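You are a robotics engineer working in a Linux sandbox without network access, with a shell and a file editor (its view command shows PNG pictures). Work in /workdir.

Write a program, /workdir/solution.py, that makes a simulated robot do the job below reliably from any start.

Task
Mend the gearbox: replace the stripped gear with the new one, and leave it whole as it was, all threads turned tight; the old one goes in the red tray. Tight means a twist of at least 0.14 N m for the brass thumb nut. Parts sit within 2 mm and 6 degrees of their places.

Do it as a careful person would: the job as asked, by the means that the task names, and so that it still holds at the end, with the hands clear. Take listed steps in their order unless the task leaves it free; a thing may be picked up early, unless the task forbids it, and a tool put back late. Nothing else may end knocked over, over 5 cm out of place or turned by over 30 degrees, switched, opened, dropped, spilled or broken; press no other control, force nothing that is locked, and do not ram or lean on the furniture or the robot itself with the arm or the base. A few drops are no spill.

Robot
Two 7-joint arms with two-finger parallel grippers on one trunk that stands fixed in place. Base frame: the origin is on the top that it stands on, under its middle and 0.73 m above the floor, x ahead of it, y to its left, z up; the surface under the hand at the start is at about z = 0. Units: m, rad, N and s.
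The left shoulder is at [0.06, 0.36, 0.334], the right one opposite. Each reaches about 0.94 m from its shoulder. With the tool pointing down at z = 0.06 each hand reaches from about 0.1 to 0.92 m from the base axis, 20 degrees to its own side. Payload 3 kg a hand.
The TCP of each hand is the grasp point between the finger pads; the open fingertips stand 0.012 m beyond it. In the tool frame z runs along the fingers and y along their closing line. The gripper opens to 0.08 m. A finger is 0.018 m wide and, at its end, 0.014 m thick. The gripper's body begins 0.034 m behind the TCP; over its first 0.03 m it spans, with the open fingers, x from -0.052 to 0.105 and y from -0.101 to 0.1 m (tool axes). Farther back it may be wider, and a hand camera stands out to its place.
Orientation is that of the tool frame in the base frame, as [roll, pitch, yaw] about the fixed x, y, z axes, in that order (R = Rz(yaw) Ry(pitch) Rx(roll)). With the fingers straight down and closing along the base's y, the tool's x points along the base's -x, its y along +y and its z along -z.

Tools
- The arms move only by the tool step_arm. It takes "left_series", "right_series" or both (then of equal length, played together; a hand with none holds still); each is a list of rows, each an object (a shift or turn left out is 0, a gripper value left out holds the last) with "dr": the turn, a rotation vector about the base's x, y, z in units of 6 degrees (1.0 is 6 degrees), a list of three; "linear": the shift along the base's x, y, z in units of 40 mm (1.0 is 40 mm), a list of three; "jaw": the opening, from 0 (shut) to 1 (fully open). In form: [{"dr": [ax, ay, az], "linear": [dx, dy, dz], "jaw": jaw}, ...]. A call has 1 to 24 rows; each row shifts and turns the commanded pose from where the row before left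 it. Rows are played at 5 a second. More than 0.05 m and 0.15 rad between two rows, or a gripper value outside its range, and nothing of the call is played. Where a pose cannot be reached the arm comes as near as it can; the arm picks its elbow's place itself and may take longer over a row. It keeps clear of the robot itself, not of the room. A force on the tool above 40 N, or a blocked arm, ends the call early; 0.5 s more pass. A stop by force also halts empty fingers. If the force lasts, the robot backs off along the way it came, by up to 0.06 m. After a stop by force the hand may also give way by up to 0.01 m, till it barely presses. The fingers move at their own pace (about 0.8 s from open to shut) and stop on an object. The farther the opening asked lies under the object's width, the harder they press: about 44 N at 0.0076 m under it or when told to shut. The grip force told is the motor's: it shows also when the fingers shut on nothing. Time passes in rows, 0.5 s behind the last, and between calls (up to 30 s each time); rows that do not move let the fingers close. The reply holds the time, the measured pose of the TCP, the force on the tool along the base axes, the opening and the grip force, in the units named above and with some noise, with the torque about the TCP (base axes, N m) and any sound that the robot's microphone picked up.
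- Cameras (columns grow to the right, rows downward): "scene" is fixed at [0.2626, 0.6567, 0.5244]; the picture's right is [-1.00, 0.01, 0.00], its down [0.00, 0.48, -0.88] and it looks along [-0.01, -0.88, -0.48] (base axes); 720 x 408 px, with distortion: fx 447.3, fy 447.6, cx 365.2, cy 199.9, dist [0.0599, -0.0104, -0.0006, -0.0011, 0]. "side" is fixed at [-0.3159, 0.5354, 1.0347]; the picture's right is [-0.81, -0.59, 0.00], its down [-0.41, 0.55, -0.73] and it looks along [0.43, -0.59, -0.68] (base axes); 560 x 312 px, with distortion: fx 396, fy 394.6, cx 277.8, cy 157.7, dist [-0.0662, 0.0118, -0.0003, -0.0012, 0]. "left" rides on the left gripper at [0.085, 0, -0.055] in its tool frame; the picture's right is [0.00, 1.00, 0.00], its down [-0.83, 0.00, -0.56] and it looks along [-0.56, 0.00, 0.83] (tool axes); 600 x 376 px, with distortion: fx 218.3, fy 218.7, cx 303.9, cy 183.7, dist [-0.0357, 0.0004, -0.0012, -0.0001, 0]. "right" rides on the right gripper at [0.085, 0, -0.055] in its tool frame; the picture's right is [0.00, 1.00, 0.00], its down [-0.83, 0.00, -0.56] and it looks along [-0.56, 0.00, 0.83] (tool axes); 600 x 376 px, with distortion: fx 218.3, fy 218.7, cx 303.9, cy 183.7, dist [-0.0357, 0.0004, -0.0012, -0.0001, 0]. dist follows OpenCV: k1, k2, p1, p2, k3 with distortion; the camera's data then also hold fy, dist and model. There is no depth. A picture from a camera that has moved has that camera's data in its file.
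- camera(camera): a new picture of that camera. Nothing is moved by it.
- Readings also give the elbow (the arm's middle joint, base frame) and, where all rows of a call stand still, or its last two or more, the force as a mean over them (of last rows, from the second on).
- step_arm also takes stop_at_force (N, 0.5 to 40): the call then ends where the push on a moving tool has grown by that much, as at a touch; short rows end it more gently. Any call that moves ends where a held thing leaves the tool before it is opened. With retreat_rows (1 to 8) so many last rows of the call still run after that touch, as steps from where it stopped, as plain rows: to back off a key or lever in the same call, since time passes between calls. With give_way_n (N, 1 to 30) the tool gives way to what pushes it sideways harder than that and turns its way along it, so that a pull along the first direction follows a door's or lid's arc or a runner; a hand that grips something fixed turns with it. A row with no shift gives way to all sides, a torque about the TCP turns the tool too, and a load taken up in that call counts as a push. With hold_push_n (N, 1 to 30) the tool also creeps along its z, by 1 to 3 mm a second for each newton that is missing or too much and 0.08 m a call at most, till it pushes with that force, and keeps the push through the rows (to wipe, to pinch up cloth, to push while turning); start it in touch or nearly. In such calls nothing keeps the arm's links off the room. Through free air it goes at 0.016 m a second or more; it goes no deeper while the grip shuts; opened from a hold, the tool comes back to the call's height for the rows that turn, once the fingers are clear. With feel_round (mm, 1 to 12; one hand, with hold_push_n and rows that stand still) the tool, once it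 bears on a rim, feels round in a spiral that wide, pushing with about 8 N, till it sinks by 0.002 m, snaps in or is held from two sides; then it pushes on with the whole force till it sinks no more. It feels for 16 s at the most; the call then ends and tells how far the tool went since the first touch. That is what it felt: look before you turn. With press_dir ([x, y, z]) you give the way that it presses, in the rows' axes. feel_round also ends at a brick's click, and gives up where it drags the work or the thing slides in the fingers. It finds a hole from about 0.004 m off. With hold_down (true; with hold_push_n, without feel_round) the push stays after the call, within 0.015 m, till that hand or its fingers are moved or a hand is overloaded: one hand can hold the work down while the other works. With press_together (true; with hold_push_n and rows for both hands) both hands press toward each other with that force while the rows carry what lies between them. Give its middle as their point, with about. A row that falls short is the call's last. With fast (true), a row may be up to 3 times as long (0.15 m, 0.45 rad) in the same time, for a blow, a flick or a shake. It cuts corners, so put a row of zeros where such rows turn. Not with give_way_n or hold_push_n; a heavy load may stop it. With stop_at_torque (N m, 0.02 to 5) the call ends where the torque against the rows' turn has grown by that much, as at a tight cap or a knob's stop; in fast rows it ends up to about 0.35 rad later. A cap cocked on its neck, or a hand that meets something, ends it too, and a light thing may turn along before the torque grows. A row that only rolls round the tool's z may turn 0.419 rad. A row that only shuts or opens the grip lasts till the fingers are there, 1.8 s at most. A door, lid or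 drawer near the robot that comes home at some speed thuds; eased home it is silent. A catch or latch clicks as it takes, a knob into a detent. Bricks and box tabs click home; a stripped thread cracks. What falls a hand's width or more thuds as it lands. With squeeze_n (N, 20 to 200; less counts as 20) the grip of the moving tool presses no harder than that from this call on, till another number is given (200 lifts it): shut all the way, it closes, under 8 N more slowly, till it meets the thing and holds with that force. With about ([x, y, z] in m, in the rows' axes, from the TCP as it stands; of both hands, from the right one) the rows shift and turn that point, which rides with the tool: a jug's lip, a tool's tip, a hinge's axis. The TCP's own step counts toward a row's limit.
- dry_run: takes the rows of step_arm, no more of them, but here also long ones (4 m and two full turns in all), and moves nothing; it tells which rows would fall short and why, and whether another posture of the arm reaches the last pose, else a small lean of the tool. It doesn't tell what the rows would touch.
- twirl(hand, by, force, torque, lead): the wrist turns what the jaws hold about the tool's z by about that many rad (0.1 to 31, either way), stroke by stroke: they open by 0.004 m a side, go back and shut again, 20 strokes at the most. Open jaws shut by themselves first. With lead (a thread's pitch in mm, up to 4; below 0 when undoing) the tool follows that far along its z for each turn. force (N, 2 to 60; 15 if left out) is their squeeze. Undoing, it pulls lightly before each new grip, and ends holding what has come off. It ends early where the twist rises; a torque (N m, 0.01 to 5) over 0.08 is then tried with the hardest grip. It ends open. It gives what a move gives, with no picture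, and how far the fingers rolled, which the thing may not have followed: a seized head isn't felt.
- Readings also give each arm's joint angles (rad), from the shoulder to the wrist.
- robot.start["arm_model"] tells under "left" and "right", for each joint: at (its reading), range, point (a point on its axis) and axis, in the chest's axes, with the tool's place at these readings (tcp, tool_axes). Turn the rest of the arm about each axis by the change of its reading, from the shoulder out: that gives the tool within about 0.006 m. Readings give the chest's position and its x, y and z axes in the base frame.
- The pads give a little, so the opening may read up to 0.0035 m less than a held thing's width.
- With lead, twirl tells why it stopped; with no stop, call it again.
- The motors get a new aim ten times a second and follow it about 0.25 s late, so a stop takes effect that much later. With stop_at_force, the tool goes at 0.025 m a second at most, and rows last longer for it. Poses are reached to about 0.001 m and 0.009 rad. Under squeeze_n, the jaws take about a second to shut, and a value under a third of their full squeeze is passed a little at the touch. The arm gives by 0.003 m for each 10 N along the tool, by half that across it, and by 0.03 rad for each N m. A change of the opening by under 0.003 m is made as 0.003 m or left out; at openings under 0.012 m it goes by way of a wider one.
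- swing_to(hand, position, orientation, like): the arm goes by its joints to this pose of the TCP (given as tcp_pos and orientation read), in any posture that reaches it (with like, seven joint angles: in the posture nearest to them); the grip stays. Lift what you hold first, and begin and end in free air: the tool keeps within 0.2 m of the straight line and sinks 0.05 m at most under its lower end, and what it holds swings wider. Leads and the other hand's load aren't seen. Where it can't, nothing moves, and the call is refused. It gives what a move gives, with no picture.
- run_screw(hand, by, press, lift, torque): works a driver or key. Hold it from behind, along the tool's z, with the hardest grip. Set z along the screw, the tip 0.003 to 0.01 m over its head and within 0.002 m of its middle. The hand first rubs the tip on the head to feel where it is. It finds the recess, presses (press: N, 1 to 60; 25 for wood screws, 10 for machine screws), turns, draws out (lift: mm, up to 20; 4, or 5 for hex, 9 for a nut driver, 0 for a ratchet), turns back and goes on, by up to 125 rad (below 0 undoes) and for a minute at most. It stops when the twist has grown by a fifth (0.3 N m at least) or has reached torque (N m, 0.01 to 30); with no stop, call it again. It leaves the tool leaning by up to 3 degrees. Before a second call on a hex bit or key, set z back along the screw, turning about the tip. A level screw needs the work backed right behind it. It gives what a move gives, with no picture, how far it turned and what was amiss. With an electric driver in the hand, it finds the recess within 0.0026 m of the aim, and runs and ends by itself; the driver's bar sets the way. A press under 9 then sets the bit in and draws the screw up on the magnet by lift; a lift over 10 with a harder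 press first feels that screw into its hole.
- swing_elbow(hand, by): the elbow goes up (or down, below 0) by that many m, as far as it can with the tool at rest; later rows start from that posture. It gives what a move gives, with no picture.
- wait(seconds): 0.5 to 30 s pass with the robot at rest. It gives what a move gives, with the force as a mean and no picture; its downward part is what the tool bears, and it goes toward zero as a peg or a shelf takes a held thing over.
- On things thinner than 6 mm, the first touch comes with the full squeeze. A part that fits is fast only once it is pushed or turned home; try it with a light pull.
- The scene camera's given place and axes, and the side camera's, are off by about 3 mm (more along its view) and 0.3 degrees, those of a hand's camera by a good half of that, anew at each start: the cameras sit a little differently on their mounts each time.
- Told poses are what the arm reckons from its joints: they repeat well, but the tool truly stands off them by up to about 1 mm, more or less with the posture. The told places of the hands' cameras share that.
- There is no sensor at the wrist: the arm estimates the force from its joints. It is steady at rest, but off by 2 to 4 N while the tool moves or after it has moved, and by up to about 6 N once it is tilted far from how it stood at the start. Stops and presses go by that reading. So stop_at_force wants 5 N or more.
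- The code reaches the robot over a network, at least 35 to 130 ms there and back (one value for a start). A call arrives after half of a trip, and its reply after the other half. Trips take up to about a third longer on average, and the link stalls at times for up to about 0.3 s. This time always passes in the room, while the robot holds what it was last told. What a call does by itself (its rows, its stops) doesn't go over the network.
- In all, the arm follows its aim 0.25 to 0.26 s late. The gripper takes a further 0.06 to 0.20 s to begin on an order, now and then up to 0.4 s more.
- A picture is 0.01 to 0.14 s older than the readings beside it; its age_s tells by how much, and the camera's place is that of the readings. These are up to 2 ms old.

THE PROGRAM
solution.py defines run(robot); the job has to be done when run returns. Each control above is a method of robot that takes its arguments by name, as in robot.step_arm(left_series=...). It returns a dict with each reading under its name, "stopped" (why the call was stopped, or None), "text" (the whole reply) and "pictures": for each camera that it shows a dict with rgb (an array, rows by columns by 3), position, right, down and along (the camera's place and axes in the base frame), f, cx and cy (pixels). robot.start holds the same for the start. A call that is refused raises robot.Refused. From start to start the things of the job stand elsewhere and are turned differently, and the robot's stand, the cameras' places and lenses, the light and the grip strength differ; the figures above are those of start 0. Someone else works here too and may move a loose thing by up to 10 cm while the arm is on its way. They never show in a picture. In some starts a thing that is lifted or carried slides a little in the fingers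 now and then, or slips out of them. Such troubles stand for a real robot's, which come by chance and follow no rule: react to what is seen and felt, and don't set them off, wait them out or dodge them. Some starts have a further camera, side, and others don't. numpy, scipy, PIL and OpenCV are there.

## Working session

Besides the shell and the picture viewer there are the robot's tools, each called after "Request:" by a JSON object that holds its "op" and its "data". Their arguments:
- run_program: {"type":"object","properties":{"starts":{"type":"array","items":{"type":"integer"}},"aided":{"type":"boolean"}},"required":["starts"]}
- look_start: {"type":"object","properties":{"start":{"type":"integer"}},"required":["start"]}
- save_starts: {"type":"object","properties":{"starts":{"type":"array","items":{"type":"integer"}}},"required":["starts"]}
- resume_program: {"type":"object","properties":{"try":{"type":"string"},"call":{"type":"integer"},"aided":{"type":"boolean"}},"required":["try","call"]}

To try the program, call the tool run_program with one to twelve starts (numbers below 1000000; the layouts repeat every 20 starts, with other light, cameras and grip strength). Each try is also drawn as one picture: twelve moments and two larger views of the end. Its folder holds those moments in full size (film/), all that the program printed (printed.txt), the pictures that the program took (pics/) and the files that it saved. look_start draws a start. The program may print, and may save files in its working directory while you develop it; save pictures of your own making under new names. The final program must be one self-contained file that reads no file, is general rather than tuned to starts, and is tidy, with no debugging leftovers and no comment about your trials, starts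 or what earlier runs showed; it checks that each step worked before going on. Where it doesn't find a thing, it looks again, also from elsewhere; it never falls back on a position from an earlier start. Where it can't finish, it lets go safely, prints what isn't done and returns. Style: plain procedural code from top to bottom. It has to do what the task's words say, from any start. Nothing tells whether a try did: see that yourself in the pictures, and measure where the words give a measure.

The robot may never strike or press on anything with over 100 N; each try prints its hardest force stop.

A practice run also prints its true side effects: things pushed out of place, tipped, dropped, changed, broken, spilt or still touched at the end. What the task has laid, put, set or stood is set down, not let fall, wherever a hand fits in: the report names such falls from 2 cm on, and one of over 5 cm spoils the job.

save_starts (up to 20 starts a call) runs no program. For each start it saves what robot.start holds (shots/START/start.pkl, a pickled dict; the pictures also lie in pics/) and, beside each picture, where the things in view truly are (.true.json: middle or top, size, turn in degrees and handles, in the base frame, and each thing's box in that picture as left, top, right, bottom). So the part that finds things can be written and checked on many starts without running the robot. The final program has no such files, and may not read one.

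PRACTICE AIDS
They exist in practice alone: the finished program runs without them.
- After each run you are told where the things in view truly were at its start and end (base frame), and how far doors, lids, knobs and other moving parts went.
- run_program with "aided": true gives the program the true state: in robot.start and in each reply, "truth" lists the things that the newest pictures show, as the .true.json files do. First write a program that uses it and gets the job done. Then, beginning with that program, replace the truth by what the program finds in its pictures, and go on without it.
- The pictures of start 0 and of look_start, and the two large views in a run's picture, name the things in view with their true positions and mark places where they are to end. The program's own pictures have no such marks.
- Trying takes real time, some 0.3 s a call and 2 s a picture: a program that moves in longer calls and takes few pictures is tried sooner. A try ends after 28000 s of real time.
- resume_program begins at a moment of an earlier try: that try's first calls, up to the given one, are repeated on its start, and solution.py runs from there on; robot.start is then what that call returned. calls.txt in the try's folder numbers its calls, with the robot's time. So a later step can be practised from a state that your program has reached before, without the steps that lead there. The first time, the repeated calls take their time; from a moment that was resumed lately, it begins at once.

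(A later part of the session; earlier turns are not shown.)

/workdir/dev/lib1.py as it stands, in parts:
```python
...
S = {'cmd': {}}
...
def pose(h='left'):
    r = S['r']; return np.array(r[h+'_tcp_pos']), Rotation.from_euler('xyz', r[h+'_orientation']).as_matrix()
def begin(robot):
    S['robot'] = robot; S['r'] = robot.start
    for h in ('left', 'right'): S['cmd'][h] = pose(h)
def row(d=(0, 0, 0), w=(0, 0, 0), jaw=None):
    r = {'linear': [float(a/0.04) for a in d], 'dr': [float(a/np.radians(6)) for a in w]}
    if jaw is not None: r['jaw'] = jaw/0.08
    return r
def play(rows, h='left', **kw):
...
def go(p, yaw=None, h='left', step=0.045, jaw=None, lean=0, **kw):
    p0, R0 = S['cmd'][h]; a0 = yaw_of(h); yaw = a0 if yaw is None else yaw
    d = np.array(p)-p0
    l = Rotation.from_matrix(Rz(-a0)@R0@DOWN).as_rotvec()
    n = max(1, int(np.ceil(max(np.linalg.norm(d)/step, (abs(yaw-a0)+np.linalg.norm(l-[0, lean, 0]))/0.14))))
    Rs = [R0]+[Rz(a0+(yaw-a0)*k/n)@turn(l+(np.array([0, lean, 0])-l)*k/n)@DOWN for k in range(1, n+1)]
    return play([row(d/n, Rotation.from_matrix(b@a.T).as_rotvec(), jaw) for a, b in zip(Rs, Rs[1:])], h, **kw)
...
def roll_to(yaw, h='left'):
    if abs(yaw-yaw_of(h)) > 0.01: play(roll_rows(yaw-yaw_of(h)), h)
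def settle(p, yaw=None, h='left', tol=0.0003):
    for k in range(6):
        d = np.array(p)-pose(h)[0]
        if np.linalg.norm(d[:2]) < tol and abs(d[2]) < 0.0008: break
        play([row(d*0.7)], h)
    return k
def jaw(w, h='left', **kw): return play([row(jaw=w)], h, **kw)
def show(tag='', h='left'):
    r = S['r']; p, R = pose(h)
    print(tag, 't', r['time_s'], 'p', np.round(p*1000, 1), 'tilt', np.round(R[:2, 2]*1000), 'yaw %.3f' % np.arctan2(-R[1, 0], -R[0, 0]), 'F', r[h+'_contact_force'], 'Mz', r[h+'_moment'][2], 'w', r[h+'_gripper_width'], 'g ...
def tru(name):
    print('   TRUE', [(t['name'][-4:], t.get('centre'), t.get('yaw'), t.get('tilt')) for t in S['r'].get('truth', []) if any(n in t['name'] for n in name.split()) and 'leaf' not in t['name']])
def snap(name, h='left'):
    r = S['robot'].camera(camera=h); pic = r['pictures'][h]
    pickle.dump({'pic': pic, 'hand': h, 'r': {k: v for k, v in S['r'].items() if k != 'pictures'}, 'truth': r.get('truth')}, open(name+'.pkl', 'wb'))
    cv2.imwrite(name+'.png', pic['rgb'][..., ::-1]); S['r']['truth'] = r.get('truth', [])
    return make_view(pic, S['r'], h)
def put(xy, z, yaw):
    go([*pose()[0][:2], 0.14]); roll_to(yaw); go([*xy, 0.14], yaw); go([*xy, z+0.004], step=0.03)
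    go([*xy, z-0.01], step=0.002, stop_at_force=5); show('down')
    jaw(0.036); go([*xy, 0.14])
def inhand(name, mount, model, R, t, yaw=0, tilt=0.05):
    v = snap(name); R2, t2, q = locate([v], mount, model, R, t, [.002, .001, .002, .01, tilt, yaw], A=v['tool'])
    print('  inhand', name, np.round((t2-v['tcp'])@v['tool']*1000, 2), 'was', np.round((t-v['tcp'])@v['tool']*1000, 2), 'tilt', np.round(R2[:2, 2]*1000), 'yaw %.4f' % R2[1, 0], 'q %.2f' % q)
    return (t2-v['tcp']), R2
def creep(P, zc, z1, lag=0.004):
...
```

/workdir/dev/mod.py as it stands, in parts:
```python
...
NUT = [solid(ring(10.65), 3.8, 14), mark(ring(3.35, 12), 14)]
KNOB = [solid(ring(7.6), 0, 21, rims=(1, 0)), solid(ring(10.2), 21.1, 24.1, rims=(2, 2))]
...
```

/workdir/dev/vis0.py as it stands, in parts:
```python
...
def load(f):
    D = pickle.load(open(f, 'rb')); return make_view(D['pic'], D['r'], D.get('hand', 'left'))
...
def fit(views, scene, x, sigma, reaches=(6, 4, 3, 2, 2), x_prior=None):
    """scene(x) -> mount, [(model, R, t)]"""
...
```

```bash
cd /workdir; cut -c1-700 runs/014_start0/printed.txt | head -150
```

```text
lid t 497.5 p [ 253.6 -102.6  104.2] tilt [2. 0.] yaw -1.493 F [0.7, 0.7, 2.3] Mz 0.12 w 0.0228 g 44.1
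  inhand b0 [ 2.99  0.66 21.22] was [ 0.   -0.03 21.  ] tilt [-26. -16.] yaw -0.0867 q 0.90
box [ 253.1  -102.57   -0.35] 0.0038631148923825224 0.8485259
TRIAL (0, 0) 0 seat at 87.3
112.9/0.1(0.4,-0.3)F[1,0,1]  111.6/0.3(0.4,-0.3)F[0,0,0]  109.9/0.1(-0.6,-0.3)F[0,0,0]  108.7/0.4(0.6,-0.3)F[0,0,0]  107.3/0.5(-0.6,0.4)F[1,-1,0]  105.5/0.2(0.9,0.2)F[0,-1,0]  104.2/0.4(-0.3,-0.9)F[0,-1,0]  102.8/0.5(-0.2,-0.8)F[1,0,0]  101.0/0.2(0.2,-0.4)F[1,1,0]  99.4/0.1(0.1,-0.6)F[1,0,0]  98.0/0.2(0.1,-0.3)F[1,0,0]  96.6/0.3(0.2,-0.5)F[1,0,1]  93.8/0.5(0.2,-0.4)F[0,1,1]  90.5/0.2(0.1,-0.2)F[0,0,0]  87.6/0.3(-0.1,-0.6)F[0,-1,0]  87.3/3.0(-0.0,-0.6)F[-1,2,8]  87.2/5.9(-0.0,-0.6)F[-2,4,14]
  inhand b1 [ 2.74  0.3  21.35] was [ 2.63  0.12 21.28] tilt [-13. -14.] yaw -0.0039 q 0.90
box [ 253.   -102.09   -0.37] 0.0036451624041694214 0.61588675
TRIAL (0.001, 0) 0 seat at 87.4
113.7/0.8(-0.4,0.1)F[0,0,2]  111.8/0.4(0.4,-0.0)F[0,0,2]  110.1/0.2(-0.2,0.1)F[0,0,2]  108.9/0.5(0.0,0.2)F[0,0,2]  107.4/0.5(0.1,0.2)F[0,0,2]  105.7/0.3(0.0,-0.7)F[0,0,1]  104.4/0.5(0.1,-0.0)F[0,-1,1]  103.2/0.8(0.0,0.2)F[0,0,1]  101.8/0.9(-0.3,-0.1)F[-1,0,1]  99.9/0.5(-0.1,-0.2)F[-1,0,1]  98.2/0.3(-0.4,-0.3)F[0,0,1]  96.9/0.5(-0.4,-0.1)F[0,0,1]  93.6/0.2(-0.4,-0.2)F[0,0,1]  90.7/0.3(-0.4,-0.3)F[0,0,1]  88.9/1.5(-0.4,-0.2)F[-1,0,4]  88.5/4.1(-0.4,-0.5)F[-2,3,12]
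  inhand b2 [ 2.72  0.5  21.51] was [ 2.44 -0.03 21.39] tilt [ -6. -44.] yaw -0.0041 q 0.91
box [ 253.18 -102.74   -0.34] 0.0044815934142665775 0.8539328
TRIAL (0, -0.001) 0 seat at 87.6
113.8/0.7(-0.6,-0.0)F[1,0,1]  112.5/0.9(0.2,-0.4)F[0,-1,1]  110.4/0.3(0.3,-0.3)F[1,-1,1]  109.3/0.7(0.1,-0.3)F[0,-1,1]  107.8/0.7(0.3,0.3)F[-1,-1,1]  106.0/0.4(-0.7,0.4)F[0,-1,1]  104.9/0.8(0.3,0.4)F[0,-1,1]  103.5/0.9(0.6,-0.7)F[0,0,2]  102.4/1.3(0.2,0.1)F[0,1,3]  100.1/0.5(0.3,0.2)F[1,0,1]  98.6/0.5(0.4,-0.0)F[0,-1,1]  97.3/0.7(-0.0,0.2)F[0,0,1]  94.3/0.7(0.1,0.2)F[0,0,2]  91.5/0.9(0.4,0.1)F[0,1,1]  88.2/0.6(0.2,0.4)F[1,0,1]  87.3/2.7(0.5,0.1)F[1,2,7]  87.3/5.7(0.5,0.1)F[-2,5,15]
  inhand b3 [ 3.63  0.59 21.74] was [ 1.83  0.06 21.61] tilt [ -5. -45.] yaw -0.0041 q 0.89
box [ 253.12 -102.59   -0.62] 0.004069140920740491 0.8245143
TRIAL (0, 0) 0.012 seat at 87.9
113.6/0.2(0.3,-0.0)F[0,0,0]  112.4/0.5(0.4,-0.1)F[0,0,1]  110.9/0.5(-0.0,0.1)F[0,0,1]  109.0/0.1(0.1,0.1)F[0,0,1]  107.2/-0.2(-0.4,-0.1)F[0,0,1]  106.1/0.2(-0.5,-0.0)F[0,0,0]  104.3/-0.1(0.5,-0.0)F[0,-1,0]  103.4/0.5(0.5,-0.3)F[0,-1,0]  101.4/0.0(0.7,-0.1)F[0,-1,1]  100.1/0.2(0.5,-0.1)F[0,-1,0]  98.7/0.3(0.7,-0.1)F[0,-2,1]  97.7/0.8(0.5,-0.0)F[2,1,2]  94.5/0.6(-0.1,-0.0)F[0,0,0]  91.0/0.1(0.1,-0.0)F[1,0,0]  87.9/0.0(-0.1,0.2)F[0,0,1]  87.2/2.3(-0.1,-0.5)F[-1,3,10]  87.2/5.3(-0.1,-0.5)F[0,3,12]
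  inhand b4 [ 3.43  0.3  20.8 ] was [ 2.73  0.44 21.87] tilt [  2. -43.] yaw 0.0007 q 0.85
box [ 253.2  -102.66   -0.47] 0.0043230739235805915 0.8374832
TRIAL (0.0015, 0.0015) 0 seat at 86.9
112.8/0.4(0.1,-0.2)F[0,-1,0]  111.2/0.3(0.3,-0.3)F[1,0,0]  110.0/0.6(0.5,-0.5)F[1,0,0]  108.5/0.6(-0.6,0.3)F[0,0,1]  106.6/0.2(0.6,0.2)F[0,0,1]  105.2/0.3(-0.1,0.2)F[1,0,1]  104.0/0.6(-0.2,0.0)F[1,0,1]  103.1/1.2(-0.3,-0.6)F[0,-1,3]  101.2/0.8(-0.9,-0.7)F[-1,-2,2]  100.2/1.3(-0.7,-0.9)F[-2,-4,3]  98.5/1.1(-0.9,-0.8)F[-2,-3,3]  97.3/1.4(-0.9,-0.8)F[-3,-3,3]  95.8/1.4(-0.8,-0.7)F[-3,-3,2]  92.4/1.0(-0.7,-0.8)F[-3,-3,3]  89.1/0.7(-0.9,-0.7)F[-2,-4,3]  88.5/3.1(-0.8,-0.8)F[-2,-3,8]  88.4/6.0(-0.7,-0.8)F[-3,0,15]
  inhand b5 [ 3.76  0.16 20.55] was [ 2.59  0.07 20.92] tilt [ -2. -57.] yaw -0.0001 q 0.84
box [ 253.15 -102.62   -0.41] 0.004999672742511984 0.831246
TRIAL (0, 0) 0 seat at 86.7
112.3/0.1(0.1,0.4)F[1,0,1]  111.5/0.8(0.2,0.2)F[1,0,1]  110.0/0.8(0.4,-0.5)F[2,-1,1]  108.1/0.4(-0.6,-0.4)F[1,0,1]  106.8/0.6(0.4,0.7)F[1,0,1]  105.3/0.6(0.4,-0.5)F[0,0,1]  103.5/0.3(-0.0,0.1)F[0,0,1]  102.3/0.6(-0.3,-0.0)F[0,1,1]  100.6/0.4(-0.1,0.1)F[1,0,1]  99.1/0.4(-0.1,0.1)F[1,0,1]  98.0/0.8(-0.1,-0.0)F[1,0,0]  96.2/0.5(-0.0,0.1)F[1,0,1]  93.0/0.3(-0.0,0.3)F[1,-1,1]  90.0/0.3(-0.1,-0.0)F[0,-1,1]  87.0/0.3(-0.1,-0.2)F[0,0,4]  87.0/3.3(0.1,-0.3)F[-1,1,8]  87.0/6.3(0.1,-0.4)F[0,1,16]
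   TRUE [('gear', [0.254, -0.103, 0.067], -172.0, 0), (' lid', [0.264, -0.115, 0.077], -90.0, 0), ('gear', [0.325, -0.385, 0.025], -88.0, 0), ('tand', [0.261, -0.049, 0.061], -90.0, 0)]
box [ 253.38 -102.6    -0.28] 0.003501337105651806 0.7515247
lid [ 253.46 -103.     65.65] [-1. -2.] 0.7543239
nut [ 310.38 -271.03    8.85] 0.89705884
grip t 616.3 p [ 310.7 -271.    25.5] tilt [ 3. -6.] yaw 3.137 F [0.4, 0.2, 0.6] Mz -0.03 w 0.0209 g 16.9
  inhand n0b [-0.58  0.19 17.01] was [-0.03 -0.03 16.65] tilt [8. 4.] yaw -0.0000 q 0.90
stud [309.66 -90.81   0.  ] [309.33283004 -90.40062548] 0.37096775
over t 624.8 p [308.7 -90.8  97.4] tilt [-3.  0.] yaw 0.491 F [1.9, -1.2, 1.2] Mz 0.22 w 0.0209 g 16.9
 down t 625.6 p [308.8 -90.7  96.3] tilt [-3.  0.] yaw 0.491 F [1.1, -1.3, 1.0] Mz 0.25 w 0.0209 g 16.4
 down t 626.4 p [309.  -90.8  95.5] tilt [-3.  0.] yaw 0.491 F [0.8, -0.8, 0.5] Mz 0.21 w 0.0209 g 15.9
 down t 627.2 p [308.8 -90.8  94.6] tilt [-3.  0.] yaw 0.491 F [0.8, -0.5, 0.7] Mz 0.2 w 0.0209 g 16.3
 down t 628.0 p [308.8 -90.9  93.5] tilt [-3.  0.] yaw 0.491 F [0.8, -1.7, 1.1] Mz 0.2 w 0.0199 g 12.3
 down t 628.8 p [309.1 -91.1  91.7] tilt [-1. -1.] yaw 0.491 F [0.9, -1.8, -0.2] Mz 0.21 w 0.0199 g 17.8
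 down t 629.6 p [309.1 -91.1  91.7] tilt [-3.  0.] yaw 0.491 F [0.0, -0.3, 1.9] Mz 0.22 w 0.0199 g 17.6
 down t 630.3 p [309.1 -91.1  91.7] tilt [-3.  0.] yaw 0.491 F [-0.5, 0.4, 4.6] Mz 0.21 w 0.0199 g 17.4
   TRUE [(' nut', [0.301, -0.33, 0.016], -158.0, 0), (' nut', [0.31, -0.091, 0.082], 6.0, 0), ('tand', [0.261, -0.049, 0.061], -90.0, 0)]
stroke 0 t 633.4 p [309.3 -91.5  91.1] tilt [  3. -11.] yaw 1.774 F [1.9, -0.8, 4.5] Mz 0.22 w 0.0199 g 17.7
   TRUE [(' nut', [0.301, -0.33, 0.016], -158.0, 0), (' nut', [0.31, -0.091, 0.081], 80.0, 0), ('tand', [0.261, -0.049, 0.061], -90.0, 0)]
  grip t 644.4 p [310.  -90.6  87.9] tilt [-4.  4.] yaw 0.494 F [-0.8, -0.5, 3.8] Mz 0.03 w 0.0214 g 16.6
stroke 1 t 647.4 p [309.5 -91.4  86.8] tilt [ -4. -10.] yaw 1.770 F [-0.1, -4.5, 1.4] Mz 0.1 w 0.0202 g 17.5
   TRUE [(' nut', [0.301, -0.33, 0.016], -158.0, 0), (' nut', [0.31, -0.091, 0.08], 169.0, 0), ('tand', [0.261, -0.049, 0.061], -90.0, 0)]
  grip t 657.0 p [309.6 -90.8  87. ] tilt [-4. -3.] yaw 0.494 F [4.3, -3.0, -0.5] Mz 0.03 w 0.0214 g 17.0
stroke 2 t 660.0 p [309.5 -91.6  86.8] tilt [ 0. -9.] yaw 1.773 F [3.1, -5.2, 3.1] Mz 0.08 w 0.0202 g 16.7
   TRUE [(' nut', [0.3, -0.329, 0.016], -158.0, 0), (' nut', [0.309, -0.091, 0.08], -101.0, 0), ('tand', [0.261, -0.049, 0.061], -90.0, 0)]
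  grip t 671.0 p [309.9 -90.4  87.3] tilt [-8. -0.] yaw 0.494 F [2.9, -1.2, 1.2] Mz 0.14 w 0.0214 g 16.7
stroke 3 t 673.9 p [309.3 -91.4  86.3] tilt [  1. -11.] yaw 1.775 F [0.3, -4.1, 2.5] Mz 0.03 w 0.0199 g 16.5
   TRUE [(' nut', [0.3, -0.329, 0.016], -158.0, 0), (' nut', [0.309, -0.091, 0.079], -11.0, 0), ('tand', [0.261, -0.049, 0.061], -90.0, 0)]
  grip t 681.3 p [309.5 -90.7  86.4] tilt [-6.  1.] yaw 0.495 F [-0.5, 0.5, 0.0] Mz 0.04 w 0.0214 g 16.8
stroke 4 t 684.3 p [309.3 -91.2  86. ] tilt [-1. -3.] yaw 1.777 F [0.0, 0.3, 1.0] Mz 0.05 w 0.0199 g 16.4
   TRUE [(' nut', [0.3, -0.329, 0.016], -158.0, 0), (' nut', [0.309, -0.091, 0.078], 79.0, 0), ('tand', [0.261, -0.049, 0.061], -90.0, 0)]
  grip t 694.9 p [309.5 -90.9  86.9] tilt [-7.  3.] yaw 0.493 F [0.9, 1.1, 1.8] Mz 0.07 w 0.0214 g 16.9
stroke 5 t 697.9 p [309.3 -90.4  86.6] tilt [ 1. -2.] yaw 1.777 F [-4.0, 4.2, 5.4] Mz 0.12 w 0.0199 g 16.6
   TRUE [(' nut', [0.3, -0.329, 0.016], -158.0, 0), (' nut', [0.309, -0.091, 0.077], 169.0, 0), ('tand', [0.261, -0.049, 0.061], -90.0, 0)]
  grip t 708.8 p [309.  -90.9  86.9] tilt [-4. -2.] yaw 0.492 F [0.9, 0.3, 1.4] Mz 0.01 w 0.0211 g 17.5
stroke 6 t 716.5 p [309.1 -91.   86.7] tilt [ 1. -2.] yaw 1.782 F [-0.3, -1.4, 1.9] Mz 0.05 w 0.0199 g 16.8
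   TRUE [(' nut', [0.3, -0.329, 0.016], -158.0, 0), (' nut', [0.309, -0.091, 0.077], -100.0, 0), ('tand', [0.261, -0.049, 0.061], -90.0, 0)]
  grip t 728.0 p [308.4 -91.1  86.7] tilt [-4.  2.] yaw 0.493 F [1.3, -0.1, 0.3] Mz 0.1 w 0.0211 g 17.2
   TEXT ['stopped in row 24 (left hand): the torque gre']
stroke 7 t 734.8 p [309.5 -91.5  86.2] tilt [ 3. -9.] yaw 1.950 F [1.5, 1.5, 0.1] Mz -0.06 w 0.0199 g 18.6
   TRUE [(' nut', [0.3, -0.329, 0.016], -158.0, 0), (' nut', [0.309, -0.091, 0.076], -1.0, 0), ('tand', [0.261, -0.049, 0.061], -90.0, 0)]
time_s: 734.8
left_tcp_pos: [0.3095, -0.0915, 0.0862]
left_orientation: [-3.142, -0.009, -1.192]
left_contact_force: [1.5, 1.5, 0.1]
left_moment: [-0.23, -0.03, -0.06]
left_gripper_width: 0.0199
left_finger_force: 18.6
left_joint angles: [-0.047, 0.73, 1.058, 2.265, -1.018, 0.747, -2.59]
left_elbow: [0.304, 0.2989, 0.5433]
right_tcp_pos: [0.3297, -0.3603, 0.5995]
right_orientation: [-3.141, 0.0, 3.142]
right_contact_force: [0.4, 0.1, 0.6]
right_moment: [-0.05, -0.14, -0.12]
right_gripper_width: 0.0799
right_finger_force: 0.1
right_joint angles: [-0.108, -0.778, 0.054, 2.054, 0.038, 1.864, -0.058]
right_elbow: [-0.1021, -0.3379, 0.6169]
left joints allow a turn about the tool's z of: [1.047, -5.934]
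chest position: [0.0001, -0.0001, 0.334]
chest axes: [[1.0, 0.0, 0.0], [0.0, 1.0, 0.0], [0.0, 0.0, 1.0]]
stopped in row 24 (left hand): the torque grew by the amount asked; the commanded pose is now the measured one
  more t 735.6 p [309.5 -91.5  86.2] tilt [ 2. -9.] yaw 1.934 F [0.7, 1.0, 0.3] Mz 0.29 w 0.0199 g 17.8
   TRUE [(' nut', [0.3, -0.329, 0.016], -158.0, 0), (' nut', [0.309, -0.091, 0.076], -1.0, 0), ('tand', [0.261, -0.049, 0.061], -90.0, 0)]
  more t 736.5 p [309.5 -91.6  86.2] tilt [ 1. -9.] yaw 1.901 F [0.3, 0.7, 0.2] Mz 0.29 w 0.0202 g 18.3
   TRUE [(' nut', [0.3, -0.329, 0.016], -158.0, 0), (' nut', [0.309, -0.091, 0.076], -1.0, 0), ('tand', [0.261, -0.049, 0.061], -90.0, 0)]
  more t 737.4 p [309.5 -91.6  86.2] tilt [ 3. -8.] yaw 1.871 F [0.2, 0.7, 1.1] Mz 0.26 w 0.0202 g 18.8
   TRUE [(' nut', [0.3, -0.329, 0.016], -158.0, 0), (' nut', [0.309, -0.091, 0.076], -1.0, 0), ('tand', [0.261, -0.049, 0.061], -90.0, 0)]
  more t 738.2 p [309.5 -91.7  86.3] tilt [ 1. -9.] yaw 1.842 F [0.7, 1.3, 1.6] Mz 0.19 w 0.0204 g 19.4
   TRUE [(' nut', [0.3, -0.329, 0.016], -158.0, 0), (' nut', [0.309, -0.091, 0.076], -1.0, 0), ('tand', [0.261, -0.049, 0.061], -90.0, 0)]
  more t 739.1 p [309.5 -91.6  86.2] tilt [  1. -10.] yaw 1.814 F [0.9, 0.8, 1.0] Mz 0.27 w 0.0204 g 20.2
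   TRUE [(' nut', [0.3, -0.329, 0.016], -158.0, 0), (' nut', [0.309, -0.091, 0.076], -2.0, 0), ('tand', [0.261, -0.049, 0.061], -90.0, 0)]
  more t 740.0 p [309.4 -91.6  86.2] tilt [ 0. -9.] yaw 1.784 F [0.5, 0.3, 0.5] Mz 0.29 w 0.0206 g 20.4
   TRUE [(' nut', [0.3, -0.329, 0.016], -158.0, 0), (' nut', [0.309, -0.091, 0.076], -2.0, 0), ('tand', [0.261, -0.049, 0.061], -90.0, 0)]
  more t 740.9 p [309.4 -91.5  86.2] tilt [ 1. -9.] yaw 1.753 F [0.6, 0.4, 0.8] Mz 0.23 w 0.0209 g 22.0
   TRUE [(' nut', [0.3, -0.329, 0.016], -158.0, 0), (' nut', [0.309, -0.091, 0.076], -2.0, 0), ('tand', [0.261, -0.049, 0.061], -90.0, 0)]
  more t 741.7 p [309.3 -91.4  86.2] tilt [-0. -9.] yaw 1.723 F [0.5, 0.4, 0.4] Mz 0.24 w 0.0209 g 22.2
   TRUE [(' nut', [0.3, -0.329, 0.016], -158.0, 0), (' nut', [0.309, -0.091, 0.076], -2.0, 0), ('tand', [0.261, -0.049, 0.061], -90.0, 0)]
open t 742.8 p [309.4 -91.4  86.2] tilt [-0. -9.] yaw 1.718 F [0.8, 0.7, 0.3] Mz 0.09 w 0.036 g 0.1
   TRUE [(' nut', [0.3, -0.329, 0.016], -158.0, 0), (' nut', [0.309, -0.091, 0.076], -2.0, 0), ('tand', [0.261, -0.049, 0.061], -90.0, 0)]
nut [ 300.47 -328.99    8.89] 0.8235294
grip t 755.8 p [ 300.3 -328.3   24.9] tilt [-4. -1.] yaw -3.137 F [0.6, 0.0, 0.9] Mz 0.03 w 0.0199 g 17.0
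  inhand n1b [ 0.35  0.01 16.  ] was [-0.   -0.01 16.01] tilt [4. 2.] yaw -0.0000 q 0.91
stud [ 217.86 -143.22    0.  ] [ 217.5154635  -142.72242975] 0.74723446
over t 765.1 p [ 217.6 -142.6   97.9] tilt [-0.  1.] yaw 0.507 F [0.7, 0.1, 0.3] Mz 0.16 w 0.0199 g 17.4
 down t 765.9 p [ 217.3 -142.5   96.7] tilt [-1.  2.] yaw 0.507 F [1.1, 0.5, 0.2] Mz 0.17 w 0.0199 g 17.1
 down t 766.7 p [ 217.4 -142.6   95.5] tilt [-1.  2.] yaw 0.507 F [1.3, 1.0, 0.1] Mz 0.2 w 0.0199 g 16.8
 down t 767.5 p [ 217.3 -142.5   94.3] tilt [-1.  2.] yaw 0.507 F [1.5, 0.6, 1.0] Mz 0.27 w 0.0199 g 16.8
 down t 768.2 p [ 217.3 -142.7   93.2] tilt [-1.  2.] yaw 0.507 F [1.9, 0.5, 0.6] Mz 0.25 w 0.0199 g 17.4
 down t 769.0 p [ 217.4 -142.7   92.2] tilt [-1.  2.] yaw 0.507 F [1.5, 0.5, 0.7] Mz 0.27 w 0.0199 g 17.1
 down t 769.8 p [ 217.3 -142.6   90.8] tilt [-1.  2.] yaw 0.507 F [0.7, 0.2, -0.7] Mz 0.27 w 0.0199 g 16.2
 down t 770.6 p [ 217.3 -142.6   90.8] tilt [-1.  2.] yaw 0.507 F [0.9, 0.5, 0.7] Mz 0.27 w 0.0199 g 17.0
 down t 771.4 p [ 217.3 -142.6   90.8] tilt [-1.  2.] yaw 0.507 F [0.7, 1.5, 3.9] Mz 0.27 w 0.0199 g 17.2
   TRUE [(' nut', [0.217, -0.143, 0.082], 51.0, 0), (' nut', [0.309, -0.091, 0.076], -2.0, 0), ('tand', [0.261, -0.049, 0.061], -90.0, 0)]
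stroke 0 t 774.5 p [ 217.  -142.6   90.2] tilt [ 0. -2.] yaw 1.784 F [-1.4, 1.5, 5.5] Mz 0.19 w 0.0199 g 17.0
   TRUE [(' nut', [0.217, -0.143, 0.081], 125.0, 0), (' nut', [0.309, -0.091, 0.076], -2.0, 0), ('tand', [0.261, -0.049, 0.061], -90.0, 0)]
  grip t 781.3 p [ 217.5 -142.4   86.9] tilt [-0.  1.] yaw 0.506 F [0.0, 0.6, 0.9] Mz 0.16 w 0.0214 g 17.1
stroke 1 t 784.3 p [ 217.  -142.7   86.3] tilt [2. 0.] yaw 1.784 F [-0.2, 0.3, 3.9] Mz 0.02 w 0.0202 g 17.0
   TRUE [(' nut', [0.217, -0.143, 0.08], -145.0, 0), (' nut', [0.309, -0.091, 0.076], -2.0, 0), ('tand', [0.261, -0.049, 0.061], -90.0, 0)]
  grip t 792.5 p [ 216.8 -142.8   87.4] tilt [ 1. -1.] yaw 0.506 F [0.6, 0.1, 1.3] Mz 0.0 w 0.0214 g 16.3
stroke 2 t 795.5 p [ 217.  -142.2   86.9] tilt [1. 2.] yaw 1.784 F [-0.2, 5.3, 2.5] Mz 0.07 w 0.0199 g 16.5
   TRUE [(' nut', [0.217, -0.143, 0.08], -55.0, 0), (' nut', [0.309, -0.091, 0.076], -2.0, 0), ('tand', [0.261, -0.049, 0.061], -90.0, 0)]
  grip t 806.5 p [ 217.6 -142.3   85.7] tilt [3. 0.] yaw 0.505 F [0.0, 3.0, 0.6] Mz 0.08 w 0.0214 g 16.7
stroke 3 t 809.6 p [ 217.1 -142.2   85.5] tilt [-1. -2.] yaw 1.784 F [-4.3, 1.5, 0.7] Mz 0.16 w 0.0202 g 17.3
   TRUE [(' nut', [0.217, -0.143, 0.079], 35.0, 0), (' nut', [0.309, -0.091, 0.076], -2.0, 0), ('tand', [0.261, -0.049, 0.061], -90.0, 0)]
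  grip t 818.7 p [ 217.2 -142.4   86.2] tilt [-2. -1.] yaw 0.507 F [-1.8, 0.0, 0.3] Mz 0.04 w 0.0214 g 16.9
stroke 4 t 821.7 p [ 217.2 -142.4   85.9] tilt [-2.  2.] yaw 1.780 F [-2.9, 3.0, 0.1] Mz -0.04 w 0.0199 g 16.6
   TRUE [(' nut', [0.217, -0.143, 0.078], 125.0, 0), (' nut', [0.309, -0.091, 0.076], -2.0, 0), ('tand', [0.261, -0.049, 0.061], -90.0, 0)]
  grip t 832.8 p [ 217.7 -142.4   86.9] tilt [2. 1.] yaw 0.506 F [-0.4, -0.6, 0.7] Mz 0.0 w 0.0214 g 17.0
stroke 5 t 835.9 p [ 217.  -142.9   86.3] tilt [1. 2.] yaw 1.786 F [0.1, -0.7, 0.3] Mz 0.14 w 0.0199 g 16.8
   TRUE [(' nut', [0.217, -0.143, 0.077], -145.0, 0), (' nut', [0.309, -0.091, 0.076], -2.0, 0), ('tand', [0.261, -0.049, 0.061], -90.0, 0)]
  grip t 844.9 p [ 217.3 -142.1   86.6] tilt [1. 2.] yaw 0.505 F [1.2, -0.7, 0.3] Mz 0.08 w 0.0211 g 17.6
time_s: 894.2
left_tcp_pos: [0.2174, -0.1424, 0.0865]
left_orientation: [3.14, -0.002, 3.086]
left_contact_force: [2.0, -0.6, 0.5]
left_mean force: [1.76, -0.2, 0.51]
left_moment: [0.09, -0.03, 0.01]
left_gripper_width: 0.0341
left_finger_force: 0.0
left_joint angles: [1.297, 0.372, -0.026, 2.3, 0.024, 0.473, 1.194]
left_elbow: [0.114, 0.176, 0.5991]
right_tcp_pos: [0.3296, -0.3604, 0.5994]
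right_orientation: [-3.141, 0.0, 3.142]
right_contact_force: [-0.1, 1.0, 0.9]
right_mean force: [-0.1, 0.93, 0.96]
```

```bash
cd /workdir; grep -n -B1 -A7 break runs/009_start0/printed.txt | head -12| cut -c1-170; python3 -c "
import pickle,numpy as np
from scipy.spatial.transform import Rotation as Ro
for n in 'c0 c1 c2 c3 c4 c5 n0a n0s0 n0s3 n1a n1s0 n1s3 o0 o1 o2 o3 o4 o5'.split():
    r=pickle.load(open(f'runs/009_start0/{n}.pkl','rb'))['r']; print(n, r['left_tcp_pos'], round(r['left_orientation'][2]-np.pi,2), r['left_joint angles'], r['left_elbow'])
s=pickle.load(open('shots/0/start.pkl','rb'))
for j in s['arm_model']['left']['joints'] if 'joints' in s['arm_model']['left'] else [s['arm_model']['left']]: print(j)
"
```

```text
10-grip t 44.4 p [ 216.8 -142.9   84.6] tilt [ 7. -4.] yaw 1.784 F [-1.4, -0.8, 0.6] Mz 0.11 w 0.0204 g 43.7
11:break t 45.2 p [ 216.8 -142.9   84.5] tilt [ 5. -4.] yaw 1.795 F [-0.8, 0.2, 0.6] Mz -0.03 w 0.0204 g 44.1
12:break t 46.0 p [ 216.8 -142.9   84.6] tilt [ 5. -4.] yaw 1.807 F [-0.2, -0.9, 0.1] Mz -0.02 w 0.0204 g 44.7
13:break t 46.7 p [ 216.8 -142.9   84.6] tilt [ 3. -4.] yaw 1.817 F [-0.3, -0.1, 0.8] Mz -0.01 w 0.0204 g 43.8
14:break t 47.5 p [ 216.8 -143.    84.6] tilt [ 2. -5.] yaw 1.829 F [0.3, -0.2, 0.5] Mz 0.05 w 0.0202 g 44.2
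15:break t 48.3 p [ 216.8 -142.8   84.6] tilt [ 3. -4.] yaw 1.929 F [0.2, -0.3, 1.1] Mz 0.13 w 0.0197 g 43.9
16:break t 49.1 p [ 216.8 -142.8   84.5] tilt [ 1. -3.] yaw 2.023 F [0.7, -2.3, 0.8] Mz -0.11 w 0.0197 g 44.5
17-stroke 0 t 52.1 p [ 216.7 -142.7   85. ] tilt [ 3. -5.] yaw 0.502 F [-1.5, -0.9, -2.6] Mz -0.12 w 0.0197 g 44.2
18-   TRUE [(' nut', [0.309, -0.091, 0.076], -90.0, 0), (' nut', [0.217, -0.143, 0.077], -174.0, 0), ('tand', [0.26, -0.049, 0.061], -90.0, 0)]
19-  back t 55.8 p [ 216.9 -142.5   85.2] tilt [ 7. -4.] yaw 1.772 F [1.4, -0.5, 0.3] Mz 0.04 w 0.0307 g 0.0
20-  grip t 56.8 p [ 216.6 -142.6   85.2] tilt [ 7. -5.] yaw 1.784 F [0.0, -0.7, 0.1] Mz 0.03 w 0.0209 g 43.8
21-stroke 1 t 59.9 p [ 217.3 -142.7   85.7] tilt [ 1. -1.] yaw 0.503 F [-0.5, 1.9, -0.3] Mz -0.05 w 0.0209 g 44.0
c0 [0.2531, -0.1036, 0.2] -5.78 [0.771, 0.066, 0.403, 2.37, -0.04, 0.712, 1.71] [0.106, 0.27, 0.6441]
c1 [0.2536, -0.1036, 0.1404] -5.79 [0.785, 0.204, 0.379, 2.391, -0.141, 0.565, 1.773] [0.1369, 0.24, 0.628]
c2 [0.253, -0.1033, 0.1399] -1.08 [0.574, 0.23, 0.583, 2.388, -0.232, 0.574, 0.262] [0.1519, 0.246, 0.6259]
c3 [0.2532, -0.1035, 0.14] -2.65 [0.33, 0.284, 0.819, 2.381, -0.379, 0.597, -1.204] [0.1752, 0.257, 0.6219]
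c4 [0.2532, -0.1034, 0.1399] -4.22 [0.072, 0.414, 1.068, 2.361, -0.606, 0.663, -2.616] [0.2181, 0.276, 0.6069]
c5 [0.2527, -0.1035, 0.1998] -2.63 [0.099, 0.126, 1.073, 2.37, -0.173, 0.717, -1.33] [0.1311, 0.28, 0.6432]
n0a [0.217, -0.1428, 0.0846] -4.5 [0.168, 0.778, 1.065, 2.22, -1.049, 0.792, -2.543] [0.2949, 0.2469, 0.531]
n0s0 [0.2167, -0.1427, 0.085] -5.78 [0.986, 0.387, 0.262, 2.3, -0.22, 0.469, 1.925] [0.1489, 0.1871, 0.596]
n0s3 [0.2174, -0.1424, 0.0883] -5.78 [0.979, 0.38, 0.267, 2.302, -0.215, 0.476, 1.92] [0.149, 0.189, 0.5982]
n1a [0.3094, -0.0911, 0.0843] -4.5 [0.044, 0.644, 0.962, 2.274, -0.894, 0.675, -2.836] [0.2841, 0.282, 0.5581]
n1s0 [0.3087, -0.0909, 0.0842] -5.78 [0.962, 0.356, 0.096, 2.337, -0.077, 0.456, 1.627] [0.16, 0.202, 0.602]
n1s3 [0.3094, -0.0908, 0.0884] -5.78 [0.942, 0.347, 0.113, 2.339, -0.084, 0.466, 1.623] [0.161, 0.2048, 0.6029]
o0 [0.2529, -0.1023, 0.1297] -4.5 [0.028, 0.494, 1.101, 2.354, -0.726, 0.682, -2.82] [0.2401, 0.281, 0.595]
o1 [0.253, -0.1023, 0.1296] -3.49 [0.195, 0.374, 0.939, 2.372, -0.536, 0.613, -1.941] [0.2051, 0.2642, 0.6101]
o2 [0.2532, -0.102, 0.1293] -2.49 [0.38, 0.298, 0.761, 2.386, -0.391, 0.569, -1.038] [0.1781, 0.2511, 0.6178]
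o3 [0.2537, -0.1019, 0.1304] -1.49 [0.552, 0.258, 0.599, 2.391, -0.278, 0.555, -0.119] [0.16, 0.244, 0.6219]
o4 [0.2535, -0.1017, 0.1301] -0.49 [0.709, 0.234, 0.449, 2.395, -0.195, 0.543, 0.82] [0.1481, 0.2379, 0.6241]
o5 [0.2534, -0.1018, 0.1306] -5.78 [0.853, 0.22, 0.309, 2.396, -0.127, 0.539, 1.77] [0.1371, 0.234, 0.625]
{'at': [0.56165, -0.03124, 0.12479, 1.93679, 0.00419, 1.23674, 0.68539], 'range': [[-2.86234, 2.86234], [-1.72788, 1.72788], [-2.86234, 2.86234], [0.10472, 3.03687], [-2.86234, 2.86234], [-0.57596, 3.12414], [-3.64774, 2.07694]], 'point': [[0.06, 0.36, 0.0], [0.06, 0.36, 0.0], [0.0516, 0.3653, 0.3159], [0.1154, 0.313, 0.3184], [0.417, 0.0661, 0.2701], [0.417, 0.0661, 0.2701], [0.4851, 0.0105, 0.163]], 'axis': [[0.0, 0.0, -1.0], [0.5326, 0.8464, 0.0], [0.0265, -0.0167, -0.9995], [0.6338, 0.7735, 0.0039], [-0.7313, 0.5976, 0.3288], [0.6328, 0.7744, -0.0001], [0.0008, -0.0006, 1.0]], 'slides': [False, False, False, False, False, False, False], 'tcp': [0.485, 0.0105, 0.063], 'tool_axes': [[-1.0, -0.0002, 0.0008], [-0.0002, 1.0, 0.0006], [-0.0008, 0.0006, -1.0]]}
```

```bash
cd /workdir; cat > dev/e13.py <<'EOF'
def run(robot):
    begin(robot); np.set_printoptions(suppress=True)
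    go([0.33, -0.36, 0.60], 0, 'right'); go([0.36, -0.10, 0.30], 0, lean=0.45); snap('over')
    K = np.array([t['centre'][:2] for t in S['r']['truth'] if 'knob' in t['name']][0]); y = K[1]
    go([*K, 0.2], 0); V = []
    for k, (a, z) in enumerate([(0.3, 0.2), (0.3, 0.14), (-1.27, 0.14), (-2.84, 0.14), (-4.41, 0.14), (-2.64, 0.2)]):
        go([*K, z]); roll_to(a); V.append(snap(f'c{k}'))
    def scene(x): return x[:6], [(KNOB, I3, np.r_[x[6:8], 0.091]), (NUT, I3, np.r_[x[8:10], 0.069]), (NUT, I3, np.r_[x[10:12], 0.069])]
    x, q, _, _ = fit(V, scene, [0]*6+[.253, y, .309, y+.012, .217, y-.04], [.002]*3+[.004]*3+[.003]*6, (8, 6, 4, 3, 2, 2, 2))
    print(np.round(x*1000, 2).tolist(), q); mount = x[:6]
    K, N1, N2 = x[6:8], x[8:10], x[10:12]
    roll_to(-1.57); go([*K, 0.14], jaw=0.036); go([*K, 0.109], step=0.015); settle([*K, 0.109], -1.57); show('knob')
    jaw(0, squeeze_n=40); show('grip'); o = np.r_[K, 0.091]-pose()[0]; inhand('k0', mount, KNOB, I3, pose()[0]+o)
    for j in range(8): play([row((0, 0, 0.0015))]); show(' pull')
    go([*K, 0.14], step=0.004); inhand('k1', mount, KNOB, I3, pose()[0]+o)
    for d, lag in [((0, 0), 0.003), ((0.0015, 0), 0.003), ((0, 0.0025), 0.003), ((0, 0), 0.009)]:
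        print('TRIAL', d); creep(K-o[:2]+d, 0.120, 0.10, lag); inhand('k2', mount, KNOB, I3, pose()[0]+o); tru('knob motor')
        if lag < 0.004: go([*K, 0.135], step=0.004)
    jaw(0.036); snap('k3'); tru('knob motor'); jaw(0)
    for j in range(6): play([row((0, 0, 0.002))]); show(' pull')
    go([*K, 0.14], step=0.004); put([0.315, y-0.107], 0.027, -2.6)
    N = N2; go([*N, 0.14], jaw=0.031); roll_to(-1.0); go([*N, 0.084], step=0.015); settle([*N, 0.084]); show('at nut')
    for sq, n, a in [(20, 14, -0.04), (30, 14, -0.04), (200, 20, -0.04), (200, 10, 0.03)]:
        jaw(0.031); jaw(0, squeeze_n=sq); show(f'grip {sq}'); log = []
        for j in range(n):
            r = play([row(w=(0, 0, a))]); log.append('%.2f/%.0f/%.1f' % (r['left_moment'][2], r['left_finger_force'], r['left_gripper_width']*1e3))
            if j % 5 == 4: snap('t'); log.append(str([t['yaw'] for t in S['r']['truth'] if 'nut' in t['name'] or 'stand' in t['name']]))
        print(' '.join(log))
    jaw(0.031); go([*N, 0.14])
EOF
cat dev/vis0.py dev/mod.py dev/lib1.py dev/e13.py > solution.py
```

```text
(no output)
```

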